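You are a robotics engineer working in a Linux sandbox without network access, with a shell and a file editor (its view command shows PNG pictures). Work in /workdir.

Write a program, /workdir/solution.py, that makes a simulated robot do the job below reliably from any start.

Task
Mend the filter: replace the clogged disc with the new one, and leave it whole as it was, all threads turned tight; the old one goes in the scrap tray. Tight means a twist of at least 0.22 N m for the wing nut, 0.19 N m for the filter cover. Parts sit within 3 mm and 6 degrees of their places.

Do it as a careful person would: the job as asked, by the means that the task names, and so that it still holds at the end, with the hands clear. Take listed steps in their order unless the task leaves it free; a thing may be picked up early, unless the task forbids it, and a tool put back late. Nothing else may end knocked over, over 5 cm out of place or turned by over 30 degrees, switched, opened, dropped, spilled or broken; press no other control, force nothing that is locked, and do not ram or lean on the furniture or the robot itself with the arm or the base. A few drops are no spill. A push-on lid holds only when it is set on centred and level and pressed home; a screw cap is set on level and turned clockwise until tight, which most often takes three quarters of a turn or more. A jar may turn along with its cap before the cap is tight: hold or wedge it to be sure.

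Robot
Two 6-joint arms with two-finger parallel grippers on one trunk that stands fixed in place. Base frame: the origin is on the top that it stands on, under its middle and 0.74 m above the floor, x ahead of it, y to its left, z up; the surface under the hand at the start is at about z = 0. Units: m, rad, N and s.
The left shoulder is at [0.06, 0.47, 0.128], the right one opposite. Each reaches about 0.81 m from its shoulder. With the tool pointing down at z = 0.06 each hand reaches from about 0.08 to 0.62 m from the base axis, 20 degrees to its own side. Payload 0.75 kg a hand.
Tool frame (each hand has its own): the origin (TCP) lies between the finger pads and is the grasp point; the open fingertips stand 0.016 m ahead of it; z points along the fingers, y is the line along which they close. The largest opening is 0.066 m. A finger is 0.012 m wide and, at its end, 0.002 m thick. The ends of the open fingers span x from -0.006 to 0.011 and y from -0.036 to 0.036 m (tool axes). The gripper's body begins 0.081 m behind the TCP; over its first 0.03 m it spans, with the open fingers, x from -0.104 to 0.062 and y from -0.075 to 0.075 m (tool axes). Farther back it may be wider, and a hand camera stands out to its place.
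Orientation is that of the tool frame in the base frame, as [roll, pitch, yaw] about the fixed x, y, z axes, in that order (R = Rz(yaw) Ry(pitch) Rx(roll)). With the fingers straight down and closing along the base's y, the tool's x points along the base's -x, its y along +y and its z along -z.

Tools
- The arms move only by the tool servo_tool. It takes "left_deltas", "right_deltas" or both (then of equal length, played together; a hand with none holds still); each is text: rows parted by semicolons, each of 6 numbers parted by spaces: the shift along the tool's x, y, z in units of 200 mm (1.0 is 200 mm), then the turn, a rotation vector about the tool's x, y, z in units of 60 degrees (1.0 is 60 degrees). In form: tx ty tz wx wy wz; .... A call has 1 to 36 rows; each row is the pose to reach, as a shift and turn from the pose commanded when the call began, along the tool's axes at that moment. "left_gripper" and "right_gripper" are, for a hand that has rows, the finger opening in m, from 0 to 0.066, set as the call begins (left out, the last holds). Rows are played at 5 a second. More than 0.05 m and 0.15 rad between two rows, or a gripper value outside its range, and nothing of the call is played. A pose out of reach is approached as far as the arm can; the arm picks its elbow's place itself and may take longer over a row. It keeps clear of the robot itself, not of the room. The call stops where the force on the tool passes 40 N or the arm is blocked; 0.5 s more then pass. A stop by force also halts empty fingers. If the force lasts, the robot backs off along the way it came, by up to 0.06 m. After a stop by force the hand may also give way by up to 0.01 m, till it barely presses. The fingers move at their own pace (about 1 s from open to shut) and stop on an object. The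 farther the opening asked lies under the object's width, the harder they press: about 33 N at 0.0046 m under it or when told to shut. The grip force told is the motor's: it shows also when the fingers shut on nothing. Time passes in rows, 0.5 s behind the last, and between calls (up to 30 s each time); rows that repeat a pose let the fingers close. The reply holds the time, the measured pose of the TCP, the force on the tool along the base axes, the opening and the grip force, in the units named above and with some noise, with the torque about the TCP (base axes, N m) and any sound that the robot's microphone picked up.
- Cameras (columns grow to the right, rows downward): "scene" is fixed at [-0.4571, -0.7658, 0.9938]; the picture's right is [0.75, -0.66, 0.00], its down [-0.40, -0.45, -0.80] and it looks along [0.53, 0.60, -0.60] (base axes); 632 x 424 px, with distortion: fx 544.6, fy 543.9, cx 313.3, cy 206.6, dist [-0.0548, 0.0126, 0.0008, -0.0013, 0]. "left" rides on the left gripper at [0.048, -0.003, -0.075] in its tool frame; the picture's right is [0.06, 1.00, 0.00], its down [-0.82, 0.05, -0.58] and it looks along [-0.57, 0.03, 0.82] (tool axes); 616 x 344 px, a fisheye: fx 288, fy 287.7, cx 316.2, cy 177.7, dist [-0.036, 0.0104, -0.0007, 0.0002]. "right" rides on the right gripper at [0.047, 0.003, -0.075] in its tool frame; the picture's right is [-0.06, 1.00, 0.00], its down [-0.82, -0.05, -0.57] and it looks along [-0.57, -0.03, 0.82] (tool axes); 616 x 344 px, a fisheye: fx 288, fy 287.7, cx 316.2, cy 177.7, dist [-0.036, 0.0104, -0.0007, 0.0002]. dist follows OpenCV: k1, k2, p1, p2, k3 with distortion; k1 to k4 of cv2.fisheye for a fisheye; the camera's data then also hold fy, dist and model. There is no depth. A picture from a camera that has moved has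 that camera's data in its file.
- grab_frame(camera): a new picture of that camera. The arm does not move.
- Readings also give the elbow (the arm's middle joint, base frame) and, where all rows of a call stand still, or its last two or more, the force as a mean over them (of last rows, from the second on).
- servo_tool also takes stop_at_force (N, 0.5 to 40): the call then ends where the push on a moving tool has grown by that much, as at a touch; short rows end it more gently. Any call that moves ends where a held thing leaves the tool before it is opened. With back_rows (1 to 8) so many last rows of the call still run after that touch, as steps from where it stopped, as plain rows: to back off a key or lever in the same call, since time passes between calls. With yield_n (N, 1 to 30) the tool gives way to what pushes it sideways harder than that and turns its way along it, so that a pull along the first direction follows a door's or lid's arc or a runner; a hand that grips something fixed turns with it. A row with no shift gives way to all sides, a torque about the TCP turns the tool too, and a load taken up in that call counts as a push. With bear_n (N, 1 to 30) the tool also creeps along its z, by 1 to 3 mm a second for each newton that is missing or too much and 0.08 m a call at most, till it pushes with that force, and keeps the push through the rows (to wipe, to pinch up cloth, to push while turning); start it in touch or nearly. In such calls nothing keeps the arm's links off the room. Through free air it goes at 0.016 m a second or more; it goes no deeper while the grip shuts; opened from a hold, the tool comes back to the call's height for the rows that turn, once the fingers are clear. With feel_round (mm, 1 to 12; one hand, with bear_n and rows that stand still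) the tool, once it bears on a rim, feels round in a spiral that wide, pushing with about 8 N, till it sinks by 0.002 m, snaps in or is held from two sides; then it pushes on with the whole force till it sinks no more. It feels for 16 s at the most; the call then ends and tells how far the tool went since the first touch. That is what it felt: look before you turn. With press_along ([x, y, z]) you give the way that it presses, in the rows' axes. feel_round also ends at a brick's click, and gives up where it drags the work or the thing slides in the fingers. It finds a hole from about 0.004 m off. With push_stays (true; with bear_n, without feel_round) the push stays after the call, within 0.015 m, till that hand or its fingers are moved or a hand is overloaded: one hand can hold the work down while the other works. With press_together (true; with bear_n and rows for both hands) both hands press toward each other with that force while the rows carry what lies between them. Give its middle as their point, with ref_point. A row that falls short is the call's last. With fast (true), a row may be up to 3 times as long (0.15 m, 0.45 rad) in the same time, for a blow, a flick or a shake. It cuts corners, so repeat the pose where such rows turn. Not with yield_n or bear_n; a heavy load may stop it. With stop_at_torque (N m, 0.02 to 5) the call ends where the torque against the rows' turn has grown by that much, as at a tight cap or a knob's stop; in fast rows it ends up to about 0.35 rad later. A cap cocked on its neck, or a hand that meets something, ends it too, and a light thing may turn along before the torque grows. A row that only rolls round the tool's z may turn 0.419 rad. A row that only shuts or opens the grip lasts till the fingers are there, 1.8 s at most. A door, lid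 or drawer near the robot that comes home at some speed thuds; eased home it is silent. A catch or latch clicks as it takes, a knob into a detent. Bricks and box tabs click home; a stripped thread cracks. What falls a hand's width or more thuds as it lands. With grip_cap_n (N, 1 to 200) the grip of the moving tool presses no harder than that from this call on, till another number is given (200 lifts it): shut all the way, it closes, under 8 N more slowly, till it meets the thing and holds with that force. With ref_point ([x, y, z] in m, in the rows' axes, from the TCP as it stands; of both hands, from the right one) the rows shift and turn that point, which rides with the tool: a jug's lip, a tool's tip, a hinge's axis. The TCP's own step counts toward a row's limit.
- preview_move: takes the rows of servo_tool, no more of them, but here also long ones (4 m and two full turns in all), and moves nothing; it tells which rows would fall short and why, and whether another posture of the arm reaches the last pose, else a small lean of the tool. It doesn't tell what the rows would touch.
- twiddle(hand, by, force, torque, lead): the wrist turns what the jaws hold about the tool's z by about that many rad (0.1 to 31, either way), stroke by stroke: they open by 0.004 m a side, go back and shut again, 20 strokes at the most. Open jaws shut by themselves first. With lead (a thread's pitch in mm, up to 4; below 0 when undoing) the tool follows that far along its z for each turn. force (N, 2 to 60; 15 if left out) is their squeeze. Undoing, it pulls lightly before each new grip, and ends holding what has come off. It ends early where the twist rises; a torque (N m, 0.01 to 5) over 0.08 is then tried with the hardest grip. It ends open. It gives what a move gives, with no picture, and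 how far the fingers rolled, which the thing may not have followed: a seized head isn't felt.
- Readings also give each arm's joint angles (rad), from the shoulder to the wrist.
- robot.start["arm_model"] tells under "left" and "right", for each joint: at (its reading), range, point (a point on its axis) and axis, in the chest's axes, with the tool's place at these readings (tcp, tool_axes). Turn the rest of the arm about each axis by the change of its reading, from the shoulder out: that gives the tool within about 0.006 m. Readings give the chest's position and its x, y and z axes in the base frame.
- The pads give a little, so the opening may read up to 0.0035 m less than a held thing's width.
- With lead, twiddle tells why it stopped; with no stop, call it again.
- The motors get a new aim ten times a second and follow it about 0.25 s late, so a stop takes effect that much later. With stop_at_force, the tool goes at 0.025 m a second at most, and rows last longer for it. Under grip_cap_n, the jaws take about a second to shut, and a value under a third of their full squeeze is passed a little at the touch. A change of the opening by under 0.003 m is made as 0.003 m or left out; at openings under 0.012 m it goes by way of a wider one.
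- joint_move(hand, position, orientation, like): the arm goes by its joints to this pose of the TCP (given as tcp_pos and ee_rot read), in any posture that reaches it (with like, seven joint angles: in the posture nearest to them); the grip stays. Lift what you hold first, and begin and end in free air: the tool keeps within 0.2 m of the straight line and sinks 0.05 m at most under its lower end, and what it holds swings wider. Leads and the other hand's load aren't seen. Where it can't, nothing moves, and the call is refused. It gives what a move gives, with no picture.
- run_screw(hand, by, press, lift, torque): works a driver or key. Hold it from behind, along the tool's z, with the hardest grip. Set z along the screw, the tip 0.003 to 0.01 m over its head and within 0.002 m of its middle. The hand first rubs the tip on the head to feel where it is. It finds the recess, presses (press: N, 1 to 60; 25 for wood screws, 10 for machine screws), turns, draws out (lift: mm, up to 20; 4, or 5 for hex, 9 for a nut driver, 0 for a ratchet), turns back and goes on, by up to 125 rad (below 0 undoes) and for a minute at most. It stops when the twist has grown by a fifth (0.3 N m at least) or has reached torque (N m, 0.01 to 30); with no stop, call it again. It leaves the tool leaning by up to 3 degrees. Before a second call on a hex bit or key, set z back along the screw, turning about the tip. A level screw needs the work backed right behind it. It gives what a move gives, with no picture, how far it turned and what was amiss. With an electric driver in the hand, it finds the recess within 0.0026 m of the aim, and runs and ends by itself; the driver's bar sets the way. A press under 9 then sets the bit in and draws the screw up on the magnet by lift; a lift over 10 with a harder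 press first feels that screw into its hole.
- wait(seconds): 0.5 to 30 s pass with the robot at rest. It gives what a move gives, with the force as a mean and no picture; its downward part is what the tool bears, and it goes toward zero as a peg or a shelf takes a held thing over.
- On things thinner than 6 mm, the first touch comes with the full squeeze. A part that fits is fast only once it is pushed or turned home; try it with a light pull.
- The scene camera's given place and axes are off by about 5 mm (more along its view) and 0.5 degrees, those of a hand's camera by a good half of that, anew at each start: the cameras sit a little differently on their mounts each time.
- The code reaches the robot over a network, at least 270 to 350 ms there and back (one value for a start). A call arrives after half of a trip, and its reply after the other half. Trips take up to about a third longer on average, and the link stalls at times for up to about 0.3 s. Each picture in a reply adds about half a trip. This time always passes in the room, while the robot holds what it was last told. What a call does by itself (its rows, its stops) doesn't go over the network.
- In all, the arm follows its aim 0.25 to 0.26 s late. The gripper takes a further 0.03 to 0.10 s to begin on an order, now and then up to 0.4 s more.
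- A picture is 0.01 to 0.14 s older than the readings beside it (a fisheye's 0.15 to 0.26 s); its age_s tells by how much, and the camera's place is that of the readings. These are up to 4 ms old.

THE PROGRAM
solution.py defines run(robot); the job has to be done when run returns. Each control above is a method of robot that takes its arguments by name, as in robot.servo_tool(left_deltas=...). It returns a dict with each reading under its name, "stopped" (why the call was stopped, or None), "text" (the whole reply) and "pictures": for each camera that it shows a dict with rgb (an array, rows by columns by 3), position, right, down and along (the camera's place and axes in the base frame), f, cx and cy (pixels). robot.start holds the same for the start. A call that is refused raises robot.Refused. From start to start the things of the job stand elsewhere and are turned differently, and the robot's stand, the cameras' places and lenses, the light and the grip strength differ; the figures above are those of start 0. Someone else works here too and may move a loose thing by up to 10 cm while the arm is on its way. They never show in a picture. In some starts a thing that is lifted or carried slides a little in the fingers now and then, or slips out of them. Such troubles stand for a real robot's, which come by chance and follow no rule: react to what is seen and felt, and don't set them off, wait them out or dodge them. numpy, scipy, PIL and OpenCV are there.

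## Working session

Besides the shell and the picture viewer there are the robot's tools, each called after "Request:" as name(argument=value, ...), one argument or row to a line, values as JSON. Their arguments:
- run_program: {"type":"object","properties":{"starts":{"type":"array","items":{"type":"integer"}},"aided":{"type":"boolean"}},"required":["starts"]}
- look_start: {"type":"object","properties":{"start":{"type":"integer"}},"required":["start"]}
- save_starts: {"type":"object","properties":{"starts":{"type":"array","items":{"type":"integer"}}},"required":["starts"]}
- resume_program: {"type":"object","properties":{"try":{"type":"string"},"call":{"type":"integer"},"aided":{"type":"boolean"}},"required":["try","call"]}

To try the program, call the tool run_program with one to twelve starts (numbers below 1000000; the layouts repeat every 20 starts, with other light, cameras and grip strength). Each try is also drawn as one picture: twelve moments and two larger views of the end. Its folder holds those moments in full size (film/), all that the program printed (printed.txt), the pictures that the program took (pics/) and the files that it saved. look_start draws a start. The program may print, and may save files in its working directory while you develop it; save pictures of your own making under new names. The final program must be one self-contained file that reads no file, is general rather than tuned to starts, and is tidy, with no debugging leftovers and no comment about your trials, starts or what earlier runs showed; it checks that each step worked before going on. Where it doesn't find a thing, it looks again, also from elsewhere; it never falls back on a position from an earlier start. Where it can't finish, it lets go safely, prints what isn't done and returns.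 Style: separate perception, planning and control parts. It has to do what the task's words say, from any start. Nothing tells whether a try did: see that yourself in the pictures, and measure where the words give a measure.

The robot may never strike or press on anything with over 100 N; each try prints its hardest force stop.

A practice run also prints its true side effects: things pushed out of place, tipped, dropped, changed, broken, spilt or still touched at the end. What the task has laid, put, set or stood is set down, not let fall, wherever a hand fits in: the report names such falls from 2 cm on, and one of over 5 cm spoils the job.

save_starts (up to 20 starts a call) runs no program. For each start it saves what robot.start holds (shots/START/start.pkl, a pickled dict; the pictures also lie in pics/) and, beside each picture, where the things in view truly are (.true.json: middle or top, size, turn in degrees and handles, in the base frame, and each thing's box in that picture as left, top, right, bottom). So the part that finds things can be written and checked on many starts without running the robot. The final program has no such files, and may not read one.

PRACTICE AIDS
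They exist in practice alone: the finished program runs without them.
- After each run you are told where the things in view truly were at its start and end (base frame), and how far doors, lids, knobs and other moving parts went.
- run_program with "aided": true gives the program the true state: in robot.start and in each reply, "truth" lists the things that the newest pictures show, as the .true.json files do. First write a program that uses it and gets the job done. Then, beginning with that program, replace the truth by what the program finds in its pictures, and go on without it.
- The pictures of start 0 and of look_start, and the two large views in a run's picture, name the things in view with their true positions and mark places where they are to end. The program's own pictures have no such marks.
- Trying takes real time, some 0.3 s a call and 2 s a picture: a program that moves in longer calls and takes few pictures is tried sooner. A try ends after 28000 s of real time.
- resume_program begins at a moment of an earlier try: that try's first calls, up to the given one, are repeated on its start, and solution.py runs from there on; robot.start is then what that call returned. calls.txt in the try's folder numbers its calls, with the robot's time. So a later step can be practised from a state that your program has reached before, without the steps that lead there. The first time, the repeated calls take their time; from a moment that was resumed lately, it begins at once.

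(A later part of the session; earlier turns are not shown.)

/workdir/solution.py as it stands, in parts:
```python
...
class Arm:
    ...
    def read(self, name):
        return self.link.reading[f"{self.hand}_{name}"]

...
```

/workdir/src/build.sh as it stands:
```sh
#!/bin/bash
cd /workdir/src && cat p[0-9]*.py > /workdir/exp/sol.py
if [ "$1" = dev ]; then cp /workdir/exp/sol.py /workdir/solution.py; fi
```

```bash
cd /workdir/src; cat p7_hand.py p8_job.py; cat /workdir/exp/devtools.py
```

```text
# ----------------------------------------------------------------------------
# Control: handling the parts
# ----------------------------------------------------------------------------

class Hand:
    """What one arm does with the parts."""

    NUDGES = [radius * heading(angle) for radius in (0.002, 0.004) for angle in np.radians([0, 180, 90, 270, 45, 225, 135, 315])]

    def __init__(self, arm, scene):
        self.arm, self.scene = arm, scene
        self.side = np.sign(arm.kinematics.shoulder[1])
        self.part = self.grasp = self.tilt = None
        self.threading = False

    # -- moving about

    def check(self, reply, expected=None):
        """Notices a part that has left the fingers, and a move that was cut short."""
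        stop = reply["stopped"]
        if self.part and stop:
            self.arm.link.call("wait", seconds=1.0)
        if self.part and self.arm.width < self.part.width - 0.006:
            part, foot, self.part = self.part, self.held_foot(), None
            part.pose = upright(at(foot, 0))
            raise Trouble(f"the {part.name} slipped out of the fingers")
        if stop and not (expected and expected in stop):
            raise Trouble(f"a move {stop}")
        return bool(stop)

    def travel(self, target):
        if not self.arm.anchored:
            self.arm.anchor()
        outline = hand_outline(self.arm.width)
        if self.part:
            body = cylinder(self.part.shape.radius, 0, self.part.shape.height)[::6]
            outline = np.vstack([outline, transform(self.grasp, body)])
        self.check(self.arm.drive(route(self.arm, self.scene, target, outline, but=self.part)))

    def move(self, *targets, **options):
        self.check(self.arm.move(*targets, **options))

    def rest(self):
        target = self.arm.pose_at([0.22, 0.33 * self.side, 0.30])
        if np.abs(pose_gap(target, self.arm.tool)).max() > 0.03:
            self.travel(target)

    def draw_back(self):
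        """Opens the fingers and takes them up from whatever they are near."""
        self.release()
        for rise in (HOVER, 0.02, 0.01):
            if self.arm.reach(raised(self.arm.tool, rise)) is not None:
                return self.move(raised(self.arm.tool, rise))

    def look_around(self, spot):
        views = []
        for target in lookouts(self.arm, spot):
            self.travel(target)
            views.append(self.arm.look())
        return views

    # -- taking

    def hover(self, part, tilt, turn):
        """A picture of a part from just above its grasp."""
        self.travel(raised(grasp_pose(self.arm, part, part.foot, tilt, turn), HOVER))
        return self.arm.look()

    def confirm(self, part, view, slack=0.0005):
        """Makes sure that a picture shows the part where it is thought to be, and notes its exact place."""
        fit = fit_level([view], part, part.pose, slack)
        shift = np.linalg.norm(fit.pose[:2, 3] - part.foot[:2])
        if fit.quality < 0.7 or (self.scene.on_filter(part) and shift > 0.005):
            raise Trouble(f"the {part.name} is not where it should be")
        part.pose = upright(at(fit.pose[:3, 3], part.foot[2]), yaw_of(fit.pose))

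    def sight(self, part, tilt, turn):
        self.confirm(part, self.hover(part, tilt, turn))

    def seize(self, part, tilt, turn):
        """Brings the open fingers round a part, and shuts them."""
        target = grasp_pose(self.arm, part, part.foot, tilt, turn)
        gap = pose_gap(target, self.arm.tool)
        if gap[2] < -0.025:
            self.move(raised(target, 0.022), target, step=0.012, learn=False)
        elif np.abs(gap).max() > 0.02 or np.abs(gap[:3]).max() > 0.0015:
            self.move(target, step=0.012, learn=False)
        if self.arm.tool[2, 3] > target[2, 3] + 0.006:
            raise Trouble(f"the fingers met something beside the {part.name}")
        self.arm.settle(target, 0.0009)
        grasp = np.linalg.inv(self.arm.tool) @ part.pose
        self.arm.grip(0.0)
        note('seized', part.name, self.arm.width, pose_gap(self.arm.tool, target) * [1000, 1000, 1000, 57.3, 57.3, 57.3])  #DEV
        if abs(self.arm.width - part.width) > 0.003:
            raise Trouble(f"the fingers did not shut on the {part.name}")
        grasp[1, 3] -= transform(grasp, [0, 0, part.hold])[1]
        self.part, self.grasp, self.tilt = part, grasp, tilt

    def release(self, opening=OPEN):
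        self.part, self.threading = None, False
        self.arm.grip(opening)

    def lift(self):
        """Lifts the held part clear of the bench or of the spindle."""
        foot = self.held_foot()
        over_filter = np.linalg.norm(foot[:2] - self.scene.axis) < 0.02
        clear = SPINDLE_TOP + 0.012 if over_filter else 0.03
        if clear > foot[2]:
            self.move(raised(self.arm.tool, clear - foot[2]), step=0.015)

    def take(self, part, tilt, turn):
        self.sight(part, tilt, turn)
        self.seize(part, tilt, wing_turn(self.arm, part, turn - np.pi / 2) if part.winged else turn)
        part.done = False
        self.lift()

    # -- putting

    def held_foot(self):
        return (self.arm.tool @ self.grasp)[:3, 3]

    def pose_for(self, foot, turn):
        """The tool's pose at which the held part stands level at `foot`."""
        axes = self.arm.pose_at(foot, self.tilt, turn)[:3, :3]
        up = axes @ self.grasp[:3, 2]
        axes = rotation(np.cross(up, [0, 0, 1]) / np.sinc(np.arccos(min(up[2], 1)) / np.pi)) @ axes
        return pose(foot - axes @ self.grasp[:3, 3], axes)

    def measure(self):
        """Looks at how the part lies in the fingers; returns the picture, or None if that did not show it."""
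        view = self.arm.look()
        self.check({"stopped": None})
        found = fit_held(view, self.part, self.grasp)
        if found is None:
            return None
        self.grasp = found
        return view

    def lower(self, foot, turn):
        """Lowers the held part toward a place; tells whether it got there."""
        self.move(self.pose_for(foot, turn), step=0.01, learn=False)
        note('lower', foot * 1000, (self.held_foot() - foot) * 1000)  #DEV
        return self.held_foot()[2] < foot[2] + 0.005

    def leave(self, foot):
        """Lets go of the part, draws back, and sees that it stands at `foot`."""
        part = self.part
        part.pose = upright(foot, yaw_of(self.arm.tool @ self.grasp))
        self.draw_back()
        view = self.arm.look()
        self.confirm(part, view)
        return view

    def present(self, foot, turn):
        """Holds the part just above a place, and looks at it."""
        self.travel(self.pose_for(foot + [0, 0, 0.03], turn))
        return self.measure()

    def set_down(self, foot, turn):
        if not self.lower(foot - [0, 0, 0.0015], turn) and self.held_foot()[2] > foot[2] + 0.008:
            self.scene.shunned.append(Block(upright(foot), 0.02, 0.02))
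            raise Trouble(f"the {self.part.name} met something on its way down")
        return self.leave(foot)

    def park(self):
        """Sets the held part down on a free place of the bench."""
        foot = parking_place(self.arm, self.scene, self.part, self.tilt)
        turn = best_turn(self.arm, self.scene, self.part, foot, self.tilt)[1]
        self.present(foot, turn)
        self.set_down(foot, turn)

    def slip_on(self, axis, bottom, turn):
        """Lowers the held part over the spindle till its foot is at `bottom`; where it catches, it is tried a little aside."""
        self.travel(self.pose_for(at(axis, SPINDLE_TOP + 0.014), turn))
        if self.measure() is None:
            raise Trouble(f"the {self.part.name} has shifted in the fingers")
        above = self.pose_for(at(axis, SPINDLE_TOP + 0.006), turn)
        self.move(above)
        self.arm.settle(above)
        if self.part.shape is COVER:  #DEV
            fit_held(self.arm.look(), self.part, self.grasp)  #DEV
        drop = SPINDLE_TOP - bottom + 0.0015
        levels = SPINDLE_TOP - np.linspace(0, drop, int(drop / 0.017) + 2)[1:]
        middle, nudges = axis, list(self.NUDGES)
        for level in levels:
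            while not self.lower(at(middle, level), turn):
                if not nudges:
                    raise Trouble(f"the {self.part.name} does not go over the spindle")
                clear, before, middle = self.held_foot()[2] + 0.004, middle, axis + nudges.pop(0)
                self.move(*(self.pose_for(at(xy, clear), turn) for xy in (before, middle)), learn=False)
                self.arm.settle(self.pose_for(at(middle, clear), turn), tries=2)

    # -- threads

    def wind_to(self, part, turn):
        """Rolls the open hand about the axis of a threaded part."""
        self.check(self.arm.spin(self.arm.reach(grasp_pose(self.arm, part, part.foot, 0, turn))[5]))

    def stroke(self, turn, pace, **options):
        """Turns the held part along its thread; tells whether the twist ended the stroke."""
        part, before, self.threading = self.part, self.arm.joints[5], True
        reply = self.arm.spin(self.arm.reach(grasp_pose(self.arm, part, part.foot, 0, turn))[5], pace, learn=False, **options)
        self.follow(before)
        note('stroke', round(np.degrees(self.arm.joints[5] - before)), part.foot * 1000, self.arm.twist, self.arm.width)  #DEV
        return self.check(reply, expected="torque")

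    def follow(self, roll):
        """Notes how far the held part has gone along its thread since the wrist stood at `roll`."""
        turned = self.side * (self.arm.joints[5] - roll)
        self.part.pose = self.part.pose @ upright([0, 0, self.part.thread.pitch * turned / (2 * np.pi)], turned)
        self.part.pose[2, 3] = np.clip(self.part.foot[2], self.part.seat - 0.001, self.part.seat + self.part.thread.length)

    def comes_free(self):
        """Tries the held part with a light pull."""
        aim, before = self.arm.aim, self.arm.tool
        self.move(raised(before, 0.009), learn=False)
        free = self.arm.tool[2, 3] > before[2, 3] + 0.0055
        note('pull', (self.arm.tool[2, 3] - before[2, 3]) * 1000)  #DEV
        self.check(self.arm.play([aim]))
        self.threading = not free
        return free

    def unscrew(self, part):
        """Turns a part till it is off its thread; ends holding it."""
        thread, part.done = part.thread, False
        for count in range(thread.strokes):
            start = wing_turn(self.arm, part, -2.9) if part.winged else -thread.swing
            self.wind_to(part, start)
            self.seize(part, 0, start)
            self.stroke(thread.swing, 0.38 if count else 0.14)
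            if part.foot[2] > part.seat + 0.88 * thread.length and self.comes_free():
                return
            self.release(part.width + 0.018)
        raise Trouble(f"the {part.name} does not come off")

    def screw(self, part):
        """Turns a part that sits on its thread till it is tight; ends with the fingers open."""
        thread = part.thread
        for count in range(thread.strokes):
            if self.part is None:
                start = wing_turn(self.arm, part, 2.9 - np.pi) if part.winged else thread.swing
                self.wind_to(part, start)
                self.seize(part, 0, start)
            far = part.foot[2] - thread.pitch * thread.swing / np.pi > part.seat + 0.0015
            stiff = self.stroke(-thread.swing, 0.3 if far and count else 0.1, stop_at_torque=0.15 if far else 0.1)
            tight = (stiff or self.arm.twist > 0.2) and self.tighten()
            self.release(part.width + 0.018)
            if tight:
                return
        raise Trouble(f"the {part.name} does not get tight")

    def tighten(self):
        """Turns on in small steps; tells whether the twist got well past what makes the thread tight."""
        wanted, before, tight = 1.5 * self.part.thread.tight + WRIST_FRICTION, self.arm.joints[5], False
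        for _ in range(30):
            aim = self.arm.aim - [0, 0, 0, 0, 0, self.side * (0.03 if abs(self.arm.twist) > 0.7 * wanted else 0.06)]
            if tight or abs(aim[5]) > 2.95:
                break
            self.check(self.arm.play([aim] * 3))
            tight = self.arm.twist > wanted
            note('tighten', self.arm.twist, round(np.degrees(self.arm.joints[5] - before), 1))  #DEV
        self.follow(before)
        self.check(self.arm.play([np.r_[self.arm.aim[:5], self.arm.joints[5]]]))
        return tight


# ----------------------------------------------------------------------------
# The job
# ----------------------------------------------------------------------------

class Job:
    """Takes the filter apart, swaps the disc and builds the filter up again."""

    TRIES = 6
    SURVEY = [(0.22, 0.33, 0.30, 0, 0, -50), (0.20, 0.22, 0.30, 0, 0, 0), (0.22, 0.13, 0.29, 0, 0, 70),
              (0.22, 0.13, 0.29, 0, 0, 150), (0.20, 0.20, 0.30, 20, 90, 90), (0.22, 0.02, 0.30, 22, 0, 0),
              (0.22, 0.13, 0.29, 0, 0, -70), (0.22, 0.13, 0.29, 0, 0, -150), (0.22, 0.03, 0.30, 22, 0, -165),
              (0.20, 0.20, 0.30, 20, -90, -165), (0.20, 0.30, 0.30, 0, 0, -100)]

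    def __init__(self, robot):
        link = Link(robot)
        self.scene = Scene()
        self.left, self.right = self.hands = [Hand(Arm(link, name), self.scene) for name in ("left", "right")]
        self.cover, self.nut, self.ring, self.new = new_cover(), new_nut(), new_ring(), new_disc("red", 0)
        self.discs, self.axes = [], {}

    def use(self, hand):
        """Sends the other arm to its rest."""
        for other in self.hands:
            if other is not hand:
                other.rest()
        return hand

    # -- looking

    def survey(self):
        views = []
        for hand in self.hands:
            self.use(hand).rest()
            for x, y, z, *angles in self.SURVEY:
                tilt, turn, roll = np.radians(angles)
                hand.travel(hand.arm.pose_at([x, y * hand.side, z], tilt, turn * hand.side, roll * hand.side))
                views.append(hand.arm.look())
        return views

    def get_bearings(self):
        """Calibrates both arms and maps the bench."""
        scene, errors = self.scene, {hand.arm.hand: hand.arm.errors for hand in self.hands}
        views = self.survey()
        calibrate(errors, views, None, (25,))
        miss = calibrate(errors, views, Block(find_filter(views), 1, size=BOARD_SIZE), (8, 3))
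        note('calibrated', miss, *[np.degrees(e.joints) for e in errors.values()])  #DEV
        keep_views('survey', views)  #DEV
        if miss is None or miss > 0.0015:
            raise Trouble("the pictures of the bench do not agree")
        scene.filter, scene.tray = find_filter(views), find_tray(views)
        if scene.tray is None:
            raise Trouble("the scrap tray is not to be seen")
        scene.map_bench(views)
        for part in (self.cover, self.nut, self.ring):
            part.pose, part.done = raised(scene.filter, part.seat), True
        scene.parts = [self.cover, self.nut, self.ring, self.new]
        self.new.pose = search(views, scene, self.new)
        if self.new.pose is None:
            raise Trouble("the new disc is not to be seen")

    def outlooks(self, spot):
        """Sets of pictures in which to look for a thing: first from close by, then of the whole bench."""
        for hand in sorted(self.hands, key=lambda hand: -hand.side * spot[1]):
            if len(list(lookouts(hand.arm, spot))) > 1 and not any(other.part for other in self.hands if other is not hand):
                yield self.use(hand).look_around(spot)
        if not any(hand.part for hand in self.hands):
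            yield self.survey()

    def find(self, part):
        for views in self.outlooks(part.foot.copy()):
            keep_views('search', views)  #DEV
            found = search(views, self.scene, part)
            if found is not None:
                part.pose = found
                return
        raise Trouble(f"the {part.name} is not to be seen")

    def find_tray(self):
        for views in self.outlooks(self.scene.tray[:3, 3]):
            found = find_tray(views)
            if found is not None:
                self.scene.tray = found
                return
        raise Trouble("the scrap tray is not to be seen")

    # -- taking apart

    def take_off_cover(self, cover):
        if not self.scene.on_filter(cover):
            return
        hand, tilt = self.use(self.left), cover.tilts[0]
        hand.sight(cover, tilt, 0)
        hand.move(grasp_pose(hand.arm, cover, cover.foot + [0, 0, 0.003], 0, 0))
        hand.unscrew(cover)
        hand.release()
        cover.pose[2, 3] = cover.seat + cover.thread.length
        hand.wind_to(cover, 0)
        hand.move(raised(grasp_pose(hand.arm, cover, cover.foot, tilt, 0), HOVER))
        hand.take(cover, tilt, 0)
        hand.park()

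    def take_off_nut(self, nut):
        if not self.scene.on_filter(nut):
            return
        hand = self.use(self.left)
        hand.sight(nut, 0, np.pi / 2)
        self.axes.setdefault(hand, nut.foot[:2].copy())
        hand.move(grasp_pose(hand.arm, nut, nut.foot + [0, 0, 0.002], 0, np.pi / 2), step=0.012)
        hand.unscrew(nut)
        hand.lift()
        hand.park()

    def take_off(self, part):
        if self.scene.on_filter(part):
            self.use(self.left).take(part, part.tilts[0], 0)
            self.left.park()

    def identify(self, layer):
        """Adds the disc that now lies on top of the stack to the known parts."""
        hand, disc = self.use(self.left), new_disc("dull", layer)
        disc.pose = place = upright(at(self.axes[hand], disc.seat))
        view = hand.hover(disc, disc.tilts[0], 0)
        disc = new_disc(top_colour(view, disc.foot + [0, 0, DISC.height]), layer)
        disc.pose, disc.done = place, disc.colour != "dull"
        hand.confirm(disc, view)
        self.discs.append(disc)
        self.scene.parts.append(disc)

    def scrap(self, disc):
        hand, tilt, first, second = plan_carry(self.hands, self.scene, disc, at(self.scene.tray[:3, 3], TRAY_FLOOR))
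        self.use(hand).sight(disc, tilt, first)
        if self.scene.on_filter(disc):
            self.axes.setdefault(hand, disc.foot[:2].copy())
        hand.seize(disc, tilt, first)
        hand.lift()
        for _ in range(3):
            foot = at(self.scene.tray[:3, 3], TRAY_FLOOR)
            second = best_turn(hand.arm, self.scene, disc, foot, tilt)[1]
            if second is None:
                break
            if over_tray(hand.present(foot, second) or hand.arm.look(), foot):
                disc.done = over_tray(hand.set_down(foot, second), disc.foot)
                break
            self.find_tray()
        if not disc.done:
            raise Trouble("the clogged disc did not get into the tray")

    # -- putting together

    def put_on(self, part):
        if self.scene.on_filter(part) and abs(part.foot[2] - part.seat) < 0.002:
            self.use(self.left).sight(part, part.tilts[0], 0)
        else:
            hand, tilt, first, second = plan_carry(self.hands, self.scene, part, at(self.scene.axis, part.seat))
            self.use(hand).take(part, tilt, first)
            axis = self.axes.get(hand, self.scene.axis)
            hand.slip_on(axis, part.seat, second)
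            hand.leave(at(axis, part.seat))
        part.done = True

    def put_on_nut(self, nut):
        hand = self.use(self.left)
        axis, start = self.axes[hand], nut.seat + nut.thread.length
        if self.scene.on_filter(nut):
            hand.sight(nut, 0, np.pi / 2)
            hand.move(grasp_pose(hand.arm, nut, nut.foot + [0, 0, 0.002], 0, np.pi / 2), step=0.012)
        else:
            hand.take(nut, 0, wing_turn(hand.arm, nut, -np.pi / 2))
            hand.slip_on(axis, start, np.pi / 2)
            nut.pose = upright(at(axis, start), yaw_of(hand.arm.tool @ hand.grasp))
        hand.screw(nut)
        hand.draw_back()
        self.check_seat(hand, nut)

    def put_on_cover(self, cover):
        hand, tilt = self.use(self.left), cover.tilts[0]
        axis, start = self.axes[hand], cover.seat + cover.thread.length
        if self.scene.on_filter(cover):
            hand.sight(cover, tilt, 0)
        else:
            hand.take(cover, tilt, best_turn(hand.arm, self.scene, cover, cover.foot, tilt)[1])
            hand.slip_on(axis, start, 0)
            hand.leave(at(axis, start))
        hand.move(grasp_pose(hand.arm, cover, cover.foot + [0, 0, 0.003], 0, 0))
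        hand.screw(cover)
        hand.wind_to(cover, 0)
        hand.move(raised(grasp_pose(hand.arm, cover, cover.foot, tilt, 0), HOVER))
        self.check_seat(hand, cover)

    def check_seat(self, hand, part):
        """Makes sure that a tight part has gone all the way down its thread."""
        if part.foot[2] > part.seat + 0.003:
            raise Trouble(f"the {part.name} got tight too soon")
        part.pose[2, 3] = part.seat
        hand.confirm(part, hand.arm.look())
        part.done = True

    # -- the order of things

    def empty_hands(self):
        for hand in self.hands:
            if hand.part and not hand.threading:
                hand.lift()
                hand.park()
            elif hand.arm.width < OPEN - 0.003 or hand.arm.tool[2, 3] < 0.22:
                hand.draw_back()

    def do(self, step, *arguments):
        """Carries out a step. After a trouble the hands are emptied, the part is looked for, and the step is tried again."""
        checkpoint(self, step.__name__, arguments)  #DEV
        for count in range(self.TRIES):
            try:
                if count:
                    self.empty_hands()
                    if arguments and isinstance(arguments[0], Part):
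                        self.find(arguments[0])
                return step(*arguments)
            except Trouble as trouble:
                note('TROUBLE', trouble)  #DEV
                print(f"Trouble: {trouble}.")
        raise Trouble("too many troubles in one step")

    def mend(self):
        self.do(self.get_bearings)
        self.do(self.take_off_cover, self.cover)
        self.do(self.take_off_nut, self.nut)
        self.do(self.take_off, self.ring)
        for layer in reversed(range(LAYERS)):
            self.do(self.identify, layer)
            if self.discs[-1].colour == "dull":
                break
            self.do(self.take_off, self.discs[-1])
        else:
            raise Trouble("none of the discs looks clogged")
        *sound, clogged = self.discs
        self.do(self.scrap, clogged)
        self.new.seat = clogged.seat
        for part in [self.new, *sound[::-1], self.ring]:
            self.do(self.put_on, part)
        self.do(self.put_on_nut, self.nut)
        self.do(self.put_on_cover, self.cover)

    def withdraw(self):
        """Sets down whatever is still held, and takes both hands away."""
        self.empty_hands()
        self.use(None)

    def undone(self):
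        left = [f"the {part.name} is not in its place" for part in self.scene.parts or [self.new] if not part.done]
        return left + ["the clogged disc is still in the filter"] * all(disc.colour != "dull" for disc in self.discs)


def run(robot):
    robot = recorded(robot)  #DEV
    job = Job(robot)
    for stage in (job.mend, lambda: job.do(job.withdraw)):
        try:
            stage()
        except Trouble as trouble:
            print(f"Stopped: {trouble}.")
    print("Not done: " + "; ".join(job.undone()) + "." if job.undone() else "The filter is mended.")
import pickle,builtins,os,time,io,resource
import numpy as np
np.set_printoptions(precision=1,suppress=True,linewidth=200)
ACTIVE=os.path.basename(os.path.dirname(os.getcwd()))=='runs'
_F=None; N=[0]; LAST={}; T0=time.time()
def note(*a):
    global _F
    if ACTIVE:
        if _F is None: _F=open('trace.txt','w')
        builtins.print(*a,file=_F,flush=True)
    elif os.environ.get('NOTE'): builtins.print(*a)
def _keep(v): return {k:x for k,x in v.__dict__.items() if k not in('tints','clear')}
def _append(f,x):
    with open(f,'ab') as o: pickle.dump(x,o)
def keep_views(tag,views):
    if ACTIVE: _append('views.pkl',dict(tag=tag,views=[_keep(v) for v in views],call=N[0],truth=LAST.get('truth')))
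def record(kind,part,views,guess,fit):
    if not ACTIVE: return
    if len(views)==1: _append('fits.pkl',dict(kind=kind,name=part.name,colour=part.colour,views=[_keep(v) for v in views],guess=guess.copy(),pose=fit.pose.copy(),quality=fit.quality,call=N[0],truth=LAST.get('truth')))
    ts=[t for t in LAST.get('truth') or [] if t['name']==part.name.replace('new ','') and 'centre' in t]
    if ts:
        c=fit.pose[:3,3]+fit.pose[:3,2]*part.shape.height/2; t=min(ts,key=lambda t:np.linalg.norm(c-t['centre']))
        note('      truth',t['name'],np.array(t['centre'])*1000,'yaw',t['yaw'],'tilt',t['tilt'],'fit-truth',(c-t['centre'])*1000)
class _P(pickle.Pickler):
    def persistent_id(s,o):
        if type(o).__name__=='Link': return 'link'
        if isinstance(o,type) and o.__module__ in('<run_path>','sol'): return o.__name__
        if type(o).__name__=='Shape':
            for k,v in LAST['globals'].items():
                if v is o: return k
def checkpoint(job,name,arguments):
    note('STEP',name,*[getattr(a,'name',a) for a in arguments],'call',N[0],'real',round(time.time()-T0),'MB',resource.getrusage(resource.RUSAGE_SELF).ru_maxrss//1024)
    if not ACTIVE: return
    LAST['globals']=type(job).mend.__globals__
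    os.makedirs('state',exist_ok=True)
    with open(f'state/{N[0]}.pkl','wb') as o: _P(o).dump((job,name,arguments))
def restore(path,g,link=None):
    class U(pickle.Unpickler):
        def persistent_load(s,k): return link if k=='link' else g[k]
    return U(open(path,'rb')).load()
class recorded:
    def __init__(s,robot): s.r=robot; s.start=robot.start; s.Refused=robot.Refused
    def __getattr__(s,name):
        def f(**kw):
            r=getattr(s.r,name)(**kw); N[0]+=1
            h=kw.get('hand') or kw.get('camera') or ('left' if 'left_deltas' in kw else 'right' if 'right_deltas' in kw else None)
            if 'truth' in r: LAST['truth']=r['truth']
            if name not in('wait','grab_frame') and h:
                extra=[l[:170] for l in r['text'].split('\n') if not l.startswith(('left_','right_','chest','t:')) and 'joints allow' not in l]
                opts={k:v for k,v in kw.items() if not k.endswith('deltas') and k not in('hand','position','like','orientation')}
                note(f"  #{N[0]} {name[:5]} {h[0]} n={kw.get(h+'_deltas','').count(';')+1} {opts or ''} t={r['t']} p={np.array(r[h+'_tcp_pos'])*1000} F={r[h+'_ft_force']} Mz={r[h+'_moment'][2]} w={r[h+'_grip_width']} q6={r[h+'_joint angles'][6]}",*extra)
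            elif name=='grab_frame': note(f'  #{N[0]} pic {h}')
            return r
        return f
```

```bash
cd /workdir/src && ./build.sh dev && python -c "import ast;ast.parse(open('/workdir/solution.py').read())" && free -m && ls /workdir/runs | tail -3 && df -h /workdir | tail -1
```

```text
               total        used        free      shared  buff/cache   available
Mem:            3984         376        3511          13         317        3607
Swap:              0           0           0
014_start0
014_start10
014_start4
/dev/vda        252G  2.2G   79G   3% /
```

Request:
run_program(
  starts=[4,10,0,1,2,3,5,6],
  aided=true,
)

```text
start 4: the program ran to its end; ended at 1336 s after 616 calls; force stops 0; side effects: none; picture: runs/015_start4/film.png
truly, at the start (base frame, m): disc middle [0.23, -0.07, 0.007], turned 99.0 degrees; yellow disc middle [0.14, 0.05, 0.087], turned -90.0 degrees; blue disc middle [0.14, 0.05, 0.101], turned -90.0 degrees; yellow disc middle [0.14, 0.05, 0.115], turned -90.0 degrees; blue disc middle [0.14, 0.05, 0.129], turned -90.0 degrees; pressure ring middle [0.14, 0.05, 0.142], turned -90.0 degrees; wing nut middle [0.14, 0.05, 0.158], turned -90.0 degrees; filter cover middle [0.14, 0.05, 0.124], turned -90.0 degrees; clogged disc middle [0.14, 0.05, 0.073], turned -90.0 degrees; scrap tray top [0.21, -0.22, 0.004], turned -90.0 degrees; leaflet middle [0.422, 0.13, 0.133], turned -103.0 degrees; scrap tray middle [0.21, -0.22, 0.013], turned -90.0 degrees
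truly, at the end (base frame, m): disc middle [0.23, -0.07, 0.007], turned 99.0 degrees; yellow disc middle [0.252, 0.086, 0.007], turned -99.0 degrees; blue disc middle [0.238, 0.162, 0.007], turned -97.0 degrees; yellow disc middle [0.043, 0.117, 0.007], turned -79.0 degrees; blue disc middle [0.192, 0.222, 0.007], turned -49.0 degrees; pressure ring middle [0.044, 0.195, 0.006], turned -130.0 degrees; wing nut middle [0.119, 0.225, 0.01], turned 13.0 degrees; filter cover middle [0.257, 0.341, 0.074], turned 71.0 degrees; clogged disc middle [0.1, -0.121, 0.007], turned -62.0 degrees; scrap tray top [0.21, -0.22, 0.004], turned -90.0 degrees; scrap tray middle [0.21, -0.22, 0.013], turned -90.0 degrees; leaflet middle [0.422, 0.13, 0.133], turned -103.0 degrees
Trouble: the scrap tray is not to be seen.
Trouble: the clogged disc is not where it should be.
Trouble: the clogged disc is not to be seen.
Trouble: the clogged disc is not to be seen.
Trouble: the clogged disc is not to be seen.
Trouble: the clogged disc is not to be seen.
Stopped: too many troubles in one step.
Not done: the filter cover is not in its place; the wing nut is not in its place; the pressure ring is not in its place; the new disc is not in its place; the blue disc is not in its place; the yellow disc is not in its place; the blue disc is not in its place; the yellow disc is not in its place; the clogged disc is not in its place.

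start 10: the program ran to its end; ended at 682 s after 331 calls; force stops 0; side effects: filter worn is still touched; picture: runs/015_start10/film.png
truly, at the start (base frame, m): disc middle [0.19, -0.136, 0.007], turned 116.0 degrees; yellow disc middle [0.24, 0.05, 0.087], turned -90.0 degrees; blue disc middle [0.24, 0.05, 0.101], turned -90.0 degrees; yellow disc middle [0.24, 0.05, 0.115], turned -90.0 degrees; blue disc middle [0.24, 0.05, 0.129], turned -90.0 degrees; pressure ring middle [0.24, 0.05, 0.142], turned -90.0 degrees; wing nut middle [0.24, 0.05, 0.158], turned -90.0 degrees; filter cover middle [0.24, 0.05, 0.124], turned -90.0 degrees; clogged disc middle [0.24, 0.05, 0.073], turned -90.0 degrees; scrap tray top [0.31, -0.22, 0.004], turned -90.0 degrees; scrap tray middle [0.31, -0.22, 0.013], turned -90.0 degrees; leaflet middle [0.527, -0.021, 0.133], turned -79.0 degrees; drilled log middle [0.275, 0.745, 0.036], turned -90.0 degrees; thumb nut middle [0.195, 0.7, 0.009], turned -90.0 degrees; drilled log middle [0.355, 0.745, 0.036], turned -90.0 degrees; thumb nut middle [0.195, 0.76, 0.009], turned -90.0 degrees
truly, at the end (base frame, m): disc middle [0.19, -0.136, 0.007], turned 116.0 degrees; yellow disc middle [0.359, 0.089, 0.007], turned -74.0 degrees; blue disc middle [0.072, 0.181, 0.007], turned -61.0 degrees; yellow disc middle [0.13, 0.119, 0.007], turned -101.0 degrees; blue disc middle [0.327, 0.196, 0.007], turned -67.0 degrees; pressure ring middle [0.145, 0.197, 0.006], turned -69.0 degrees; wing nut middle [0.222, 0.211, 0.01], turned -150.0 degrees; filter cover middle [0.255, 0.346, 0.074], turned -20.0 degrees; clogged disc middle [0.241, 0.05, 0.073], turned -90.0 degrees; scrap tray top [0.31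, -0.22, 0.004], turned -90.0 degrees; leaflet middle [0.527, -0.021, 0.133], turned -79.0 degrees; scrap tray middle [0.31, -0.22, 0.013], turned -90.0 degrees
Trouble: the filter cover slipped out of the fingers.
Trouble: out of reach.
Trouble: out of reach.
Trouble: out of reach.
Trouble: out of reach.
Trouble: out of reach.
Trouble: out of reach.
Stopped: too many troubles in one step.
Trouble: out of reach.
Trouble: out of reach.
Trouble: out of reach.
Trouble: out of reach.
Trouble: out of reach.
Trouble: out of reach.
Stopped: too many troubles in one step.
Not done: the filter cover is not in its place; the wing nut is not in its place; the pressure ring is not in its place; the new disc is not in its place; the blue disc is not in its place; the yellow disc is not in its place; the blue disc is not in its place; the yellow disc is not in its place; the clogged disc is not in its place.

start 0: the program ran to its end; ended at 1056 s after 497 calls; force stops 1, the hardest at 46 N; side effects: none; picture: runs/015_start0/film.png
truly, at the start (base frame, m): disc middle [0.1, -0.039, 0.007], turned 150.0 degrees; yellow disc middle [0.29, 0.0, 0.087], turned -90.0 degrees; blue disc middle [0.29, 0.0, 0.101], turned -90.0 degrees; yellow disc middle [0.29, 0.0, 0.115], turned -90.0 degrees; blue disc middle [0.29, 0.0, 0.129], turned -90.0 degrees; pressure ring middle [0.29, 0.0, 0.142], turned -90.0 degrees; wing nut middle [0.29, 0.0, 0.158], turned -90.0 degrees; filter cover middle [0.29, 0.0, 0.124], turned -90.0 degrees; clogged disc middle [0.29, 0.0, 0.073], turned -90.0 degrees; scrap tray top [0.316, -0.2, 0.004], turned -78.0 degrees; scrap tray middle [0.316, -0.2, 0.013], turned -78.0 degrees; leaflet middle [0.561, -0.08, 0.133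], turned -95.0 degrees
truly, at the end (base frame, m): disc middle [0.1, -0.039, 0.007], turned 150.0 degrees; yellow disc middle [0.391, 0.087, 0.007], turned -49.0 degrees; blue disc middle [0.18, 0.061, 0.007], turned -99.0 degrees; yellow disc middle [0.209, 0.208, 0.007], turned -62.0 degrees; blue disc middle [0.344, 0.163, 0.007], turned -47.0 degrees; pressure ring middle [0.192, 0.134, 0.006], turned -43.0 degrees; wing nut middle [0.268, 0.165, 0.01], turned -146.0 degrees; filter cover middle [0.255, 0.344, 0.074], turned 115.0 degrees; scrap tray middle [0.32, -0.209, 0.013], turned -77.0 degrees; leaflet middle [0.561, -0.08, 0.133], turned -95.0 degrees; thumb nut middle [0.245, 0.65, 0.009], turned -90.0 degrees
Trouble: servo_tool was refused: row 1 steps farther than a row can; nothing moved.
Trouble: the clogged disc did not get into the tray.
Trouble: the clogged disc is not to be seen.
Trouble: the clogged disc is out of reach.
Trouble: the clogged disc is not to be seen.
Trouble: a move stopped in row 28 (right hand): the force on the tool passed its limit at 46 N (the readings are from after the stop); the commanded pose is now the measured one.
Stopped: too many troubles in one step.
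Trouble: servo_tool was refused: row 1 steps farther than a row can; nothing moved.
Trouble: servo_tool was refused: row 1 steps farther than a row can; nothing moved.
Trouble: servo_tool was refused: row 1 steps farther than a row can; nothing moved.
Trouble: servo_tool was refused: row 1 steps farther than a row can; nothing moved.
Trouble: servo_tool was refused: row 1 steps farther than a row can; nothing moved.
Trouble: servo_tool was refused: row 1 steps farther than a row can; nothing moved.
Stopped: too many troubles in one step.
Not done: the filter cover is not in its place; the wing nut is not in its place; the pressure ring is not in its place; the new disc is not in its place; the blue disc is not in its place; the yellow disc is not in its place; the blue disc is not in its place; the yellow disc is not in its place; the clogged disc is not in its place.

start 1: the program ran to its end; ended at 644 s after 309 calls; force stops 0; side effects: none; picture: runs/015_start1/film.png
truly, at the start (base frame, m): disc middle [0.104, -0.178, 0.007], turned 176.0 degrees; yellow disc middle [0.24, 0.05, 0.087], turned -90.0 degrees; blue disc middle [0.24, 0.05, 0.101], turned -90.0 degrees; yellow disc middle [0.24, 0.05, 0.115], turned -90.0 degrees; blue disc middle [0.24, 0.05, 0.129], turned -90.0 degrees; pressure ring middle [0.24, 0.05, 0.142], turned -90.0 degrees; wing nut middle [0.24, 0.05, 0.158], turned -90.0 degrees; filter cover middle [0.24, 0.05, 0.124], turned -90.0 degrees; clogged disc middle [0.24, 0.05, 0.073], turned -90.0 degrees; scrap tray top [0.31, -0.22, 0.004], turned -90.0 degrees; scrap tray middle [0.31, -0.22, 0.013], turned -90.0 degrees; drilled log middle [0.275, 0.745, 0.036], turned -90.0 degrees; thumb nut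 middle [0.195, 0.7, 0.009], turned -90.0 degrees; drilled log middle [0.355, 0.745, 0.036], turned -90.0 degrees; leaflet middle [0.532, 0.046, 0.133], turned -83.0 degrees; thumb nut middle [0.195, 0.76, 0.009], turned -90.0 degrees
truly, at the end (base frame, m): disc middle [0.104, -0.178, 0.007], turned 176.0 degrees; yellow disc middle [0.354, 0.122, 0.007], turned -73.0 degrees; yellow disc middle [0.324, 0.196, 0.007], turned -69.0 degrees; blue disc middle [0.143, 0.12, 0.007], turned -73.0 degrees; pressure ring middle [0.142, 0.196, 0.006], turned -71.0 degrees; wing nut middle [0.218, 0.211, 0.01], turned -149.0 degrees; filter cover middle [0.248, 0.343, 0.074], turned 53.0 degrees; clogged disc middle [0.24, 0.05, 0.073], turned -90.0 degrees; scrap tray top [0.31, -0.22, 0.004], turned -90.0 degrees; leaflet middle [0.532, 0.046, 0.133], turned -83.0 degrees; scrap tray middle [0.31, -0.22, 0.013], turned -90.0 degrees
Trouble: out of reach.
Trouble: out of reach.
Trouble: out of reach.
Trouble: out of reach.
Trouble: out of reach.
Trouble: out of reach.
Stopped: too many troubles in one step.
Trouble: out of reach.
Trouble: out of reach.
Trouble: out of reach.
Trouble: out of reach.
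Trouble: out of reach.
Trouble: out of reach.
Stopped: too many troubles in one step.
Not done: the filter cover is not in its place; the wing nut is not in its place; the pressure ring is not in its place; the new disc is not in its place; the blue disc is not in its place; the yellow disc is not in its place; the blue disc is not in its place; the yellow disc is not in its place; the clogged disc is not in its place.

start 2: the program ran to its end; ended at 691 s after 346 calls; force stops 1, the hardest at 60 N; side effects: filter pack1 is still touched; filter worn is still touched; picture: runs/015_start2/film.png
truly, at the start (base frame, m): disc middle [0.109, 0.02, 0.007], turned -26.0 degrees; yellow disc middle [0.24, 0.05, 0.087], turned -90.0 degrees; blue disc middle [0.24, 0.05, 0.101], turned -90.0 degrees; yellow disc middle [0.24, 0.05, 0.115], turned -90.0 degrees; blue disc middle [0.24, 0.05, 0.129], turned -90.0 degrees; pressure ring middle [0.24, 0.05, 0.142], turned -90.0 degrees; wing nut middle [0.24, 0.05, 0.158], turned -90.0 degrees; filter cover middle [0.24, 0.05, 0.124], turned -90.0 degrees; clogged disc middle [0.24, 0.05, 0.073], turned -90.0 degrees; scrap tray top [0.31, -0.22, 0.004], turned -90.0 degrees; scrap tray middle [0.31, -0.22, 0.013], turned -90.0 degrees; leaflet middle [0.504, 0.003, 0.133], turned -92.0 degrees
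truly, at the end (base frame, m): disc middle [0.109, 0.02, 0.007], turned -26.0 degrees; yellow disc middle [0.354, 0.051, 0.021], turned -94.0 degrees; blue disc middle [0.351, 0.133, 0.007], turned -97.0 degrees; yellow disc middle [0.142, 0.117, 0.007], turned -70.0 degrees; blue disc middle [0.32, 0.207, 0.007], turned -68.0 degrees; pressure ring middle [0.143, 0.197, 0.006], turned -45.0 degrees; wing nut middle [0.215, 0.225, 0.01], turned -146.0 degrees; filter cover middle [0.247, 0.342, 0.074], turned -146.0 degrees; clogged disc middle [0.354, 0.052, 0.007], turned -93.0 degrees; scrap tray top [0.31, -0.22, 0.004], turned -90.0 degrees; leaflet middle [0.504, 0.003, 0.133], turned -92.0 degrees; scrap tray middle [0.31, -0.22, 0.013], turned -90.0 degrees
Trouble: the yellow disc slipped out of the fingers.
Trouble: the yellow disc met something on its way down.
Trouble: the yellow disc met something on its way down.
Trouble: the yellow disc met something on its way down.
Trouble: the yellow disc met something on its way down.
Trouble: servo_tool was refused: row 1 steps farther than a row can; nothing moved.
Stopped: too many troubles in one step.
Trouble: servo_tool was refused: row 1 steps farther than a row can; nothing moved.
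Trouble: servo_tool was refused: row 1 steps farther than a row can; nothing moved.
Trouble: servo_tool was refused: row 1 steps farther than a row can; nothing moved.
Trouble: servo_tool was refused: row 1 steps farther than a row can; nothing moved.
Trouble: servo_tool was refused: row 1 steps farther than a row can; nothing moved.
Trouble: servo_tool was refused: row 1 steps farther than a row can; nothing moved.
Stopped: too many troubles in one step.
Not done: the filter cover is not in its place; the wing nut is not in its place; the pressure ring is not in its place; the new disc is not in its place; the blue disc is not in its place; the yellow disc is not in its place; the blue disc is not in its place; the yellow disc is not in its place; the clogged disc is still in the filter.

start 3: the program ran to its end; ended at 1319 s after 647 calls; force stops 1, the hardest at 40 N; side effects: none; picture: runs/015_start3/film.png
truly, at the start (base frame, m): disc middle [0.216, -0.162, 0.007], turned 117.0 degrees; yellow disc middle [0.29, 0.0, 0.087], turned -90.0 degrees; blue disc middle [0.29, 0.0, 0.101], turned -90.0 degrees; yellow disc middle [0.29, 0.0, 0.115], turned -90.0 degrees; blue disc middle [0.29, 0.0, 0.129], turned -90.0 degrees; pressure ring middle [0.29, 0.0, 0.142], turned -90.0 degrees; wing nut middle [0.29, 0.0, 0.158], turned -90.0 degrees; filter cover middle [0.29, 0.0, 0.124], turned -90.0 degrees; clogged disc middle [0.29, 0.0, 0.073], turned -90.0 degrees; scrap tray top [0.36, -0.27, 0.004], turned -90.0 degrees; scrap tray middle [0.36, -0.27, 0.013], turned -90.0 degrees; thumb nut middle [0.245, 0.65, 0.009], turned -90.0 degrees; drilled log middle [0.325, 0.695, 0.036], turned -90.0 degrees; drilled log middle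 [0.405, 0.695, 0.036], turned -90.0 degrees; thumb nut middle [0.245, 0.71, 0.009], turned -90.0 degrees; leaflet middle [0.589, -0.104, 0.133], turned -99.0 degrees
truly, at the end (base frame, m): disc middle [0.291, 0.0, 0.073], turned 117.0 degrees; yellow disc middle [0.29, 0.0, 0.087], turned -89.0 degrees; blue disc middle [0.29, 0.0, 0.101], turned -89.0 degrees; yellow disc middle [0.289, 0.0, 0.115], turned -89.0 degrees; blue disc middle [0.289, 0.0, 0.129], turned -90.0 degrees; pressure ring middle [0.29, 0.0, 0.142], turned -88.0 degrees; wing nut middle [0.29, 0.0, 0.158], turned 90.0 degrees; filter cover middle [0.29, 0.0, 0.124], turned 168.0 degrees; clogged disc middle [0.36, -0.273, 0.011], turned 114.0 degrees; scrap tray top [0.36, -0.27, 0.004], turned -90.0 degrees; scrap tray middle [0.36, -0.27, 0.013], turned -90.0 degrees; thumb nut middle [0.245, 0.65, 0.009], turned -90.0 degrees
Trouble: the filter cover slipped out of the fingers.
The filter is mended.

start 5: the program ran to its end; ended at 605 s after 298 calls; force stops 9, the hardest at 66 N; side effects: filter pack3 is still touched; filter pack4 is still touched; picture: runs/015_start5/film.png
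truly, at the start (base frame, m): disc middle [0.331, -0.064, 0.007], turned 113.0 degrees; yellow disc middle [0.24, 0.0, 0.087], turned -90.0 degrees; blue disc middle [0.24, 0.0, 0.101], turned -90.0 degrees; yellow disc middle [0.24, 0.0, 0.115], turned -90.0 degrees; blue disc middle [0.24, 0.0, 0.129], turned -90.0 degrees; pressure ring middle [0.24, 0.0, 0.142], turned -90.0 degrees; wing nut middle [0.24, 0.0, 0.158], turned -90.0 degrees; filter cover middle [0.24, 0.0, 0.124], turned -90.0 degrees; clogged disc middle [0.24, 0.0, 0.073], turned -90.0 degrees; scrap tray top [0.214, -0.192, 0.004], turned 9.0 degrees; leaflet middle [0.478, -0.108, 0.133], turned -91.0 degrees; scrap tray middle [0.214, -0.192, 0.013], turned 9.0 degrees
truly, at the end (base frame, m): disc middle [0.331, -0.064, 0.007], turned 113.0 degrees; yellow disc middle [0.24, 0.0, 0.087], turned -90.0 degrees; blue disc middle [0.24, 0.0, 0.101], turned -90.0 degrees; yellow disc middle [0.093, 0.166, 0.007], turned -50.0 degrees; blue disc middle [0.08, 0.175, 0.021], turned -15.0 degrees; pressure ring middle [0.288, 0.164, 0.006], turned -47.0 degrees; wing nut middle [0.215, 0.167, 0.01], turned -151.0 degrees; filter cover middle [0.243, 0.345, 0.074], turned 37.0 degrees; clogged disc middle [0.24, 0.0, 0.073], turned -90.0 degrees; scrap tray top [0.214, -0.192, 0.004], turned 9.0 degrees; scrap tray middle [0.214, -0.192, 0.013], turned 9.0 degrees; leaflet middle [0.478, -0.108, 0.133], turned -91.0 degrees
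Trouble: the blue disc met something on its way down.
Trouble: the blue disc met something on its way down.
Trouble: the blue disc met something on its way down.
Trouble: a move stopped in row 5 (left hand): the force on the tool passed its limit at 46 N (the readings are from after the stop); the commanded pose is now the measured one.
Trouble: a move stopped in row 5 (left hand): the force on the tool passed its limit at 40 N (the readings are from after the stop); the commanded pose is now the measured one.
Trouble: a move stopped in row 5 (left hand): the force on the tool passed its limit at 66 N (the readings are from after the stop); the commanded pose is now the measured one.
Stopped: too many troubles in one step.
Trouble: a move stopped in row 5 (left hand): the force on the tool passed its limit at 47 N (the readings are from after the stop); the commanded pose is now the measured one.
Trouble: a move stopped in row 5 (left hand): the force on the tool passed its limit at 50 N (the readings are from after the stop); the commanded pose is now the measured one.
Trouble: a move stopped in row 5 (left hand): the force on the tool passed its limit at 63 N (the readings are from after the stop); the commanded pose is now the measured one.
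Trouble: a move stopped in row 5 (left hand): the force on the tool passed its limit at 45 N (the readings are from after the stop); the commanded pose is now the measured one.
Trouble: a move stopped in row 4 (left hand): the force on the tool passed its limit at 50 N (the readings are from after the stop); the commanded pose is now the measured one.
Trouble: a move stopped in row 5 (left hand): the force on the tool passed its limit at 56 N (the readings are from after the stop); the commanded pose is now the measured one.
Stopped: too many troubles in one step.
Not done: the filter cover is not in its place; the wing nut is not in its place; the pressure ring is not in its place; the new disc is not in its place; the blue disc is not in its place; the clogged disc is still in the filter.

start 6: the program ran to its end; ended at 688 s after 342 calls; force stops 0; side effects: none; picture: runs/015_start6/film.png
truly, at the start (base frame, m): disc middle [0.129, -0.241, 0.007], turned 97.0 degrees; yellow disc middle [0.29, 0.0, 0.087], turned -90.0 degrees; blue disc middle [0.29, 0.0, 0.101], turned -90.0 degrees; yellow disc middle [0.29, 0.0, 0.115], turned -90.0 degrees; blue disc middle [0.29, 0.0, 0.129], turned -90.0 degrees; pressure ring middle [0.29, 0.0, 0.142], turned -90.0 degrees; wing nut middle [0.29, 0.0, 0.158], turned -90.0 degrees; filter cover middle [0.29, 0.0, 0.124], turned -90.0 degrees; clogged disc middle [0.29, 0.0, 0.073], turned -90.0 degrees; scrap tray top [0.36, -0.27, 0.004], turned -90.0 degrees; scrap tray middle [0.36, -0.27, 0.013], turned -90.0 degrees; thumb nut middle [0.245, 0.65, 0.009], turned -90.0 degrees; drilled log middle [0.325, 0.695, 0.036], turned -90.0 degrees; drilled log middle [0.405, 0.695, 0.036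], turned -90.0 degrees; leaflet middle [0.568, -0.103, 0.133], turned -97.0 degrees; thumb nut middle [0.245, 0.71, 0.009], turned -90.0 degrees
truly, at the end (base frame, m): disc middle [0.129, -0.241, 0.007], turned 97.0 degrees; yellow disc middle [0.387, 0.1, 0.007], turned -49.0 degrees; blue disc middle [0.191, 0.061, 0.007], turned -98.0 degrees; yellow disc middle [0.207, 0.206, 0.007], turned -61.0 degrees; blue disc middle [0.191, 0.136, 0.007], turned -67.0 degrees; pressure ring middle [0.341, 0.163, 0.006], turned -48.0 degrees; wing nut middle [0.265, 0.165, 0.01], turned -145.0 degrees; filter cover middle [0.253, 0.343, 0.074], turned 48.0 degrees; clogged disc middle [0.361, -0.264, 0.011], turned -146.0 degrees; scrap tray top [0.359, -0.262, 0.004], turned -90.0 degrees; leaflet middle [0.568, -0.103, 0.133], turned -97.0 degrees; scrap tray middle [0.359, -0.262, 0.013], turned -90.0 degrees; thumb nut middle [0.245, 0.65, 0.009], turned -90.0 degrees
Trouble: the clogged disc did not get into the tray.
Trouble: the clogged disc is out of reach.
Trouble: the clogged disc is not where it should be.
Trouble: servo_tool was refused: row 1 steps farther than a row can; nothing moved.
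Trouble: servo_tool was refused: row 1 steps farther than a row can; nothing moved.
Trouble: servo_tool was refused: row 1 steps farther than a row can; nothing moved.
Stopped: too many troubles in one step.
Trouble: servo_tool was refused: row 1 steps farther than a row can; nothing moved.
Trouble: servo_tool was refused: row 1 steps farther than a row can; nothing moved.
Trouble: servo_tool was refused: row 1 steps farther than a row can; nothing moved.
Trouble: servo_tool was refused: row 1 steps farther than a row can; nothing moved.
Trouble: servo_tool was refused: row 1 steps farther than a row can; nothing moved.
Trouble: servo_tool was refused: row 1 steps farther than a row can; nothing moved.
Stopped: too many troubles in one step.
Not done: the filter cover is not in its place; the wing nut is not in its place; the pressure ring is not in its place; the new disc is not in its place; the blue disc is not in its place; the yellow disc is not in its place; the blue disc is not in its place; the yellow disc is not in its place; the clogged disc is not in its place.
```

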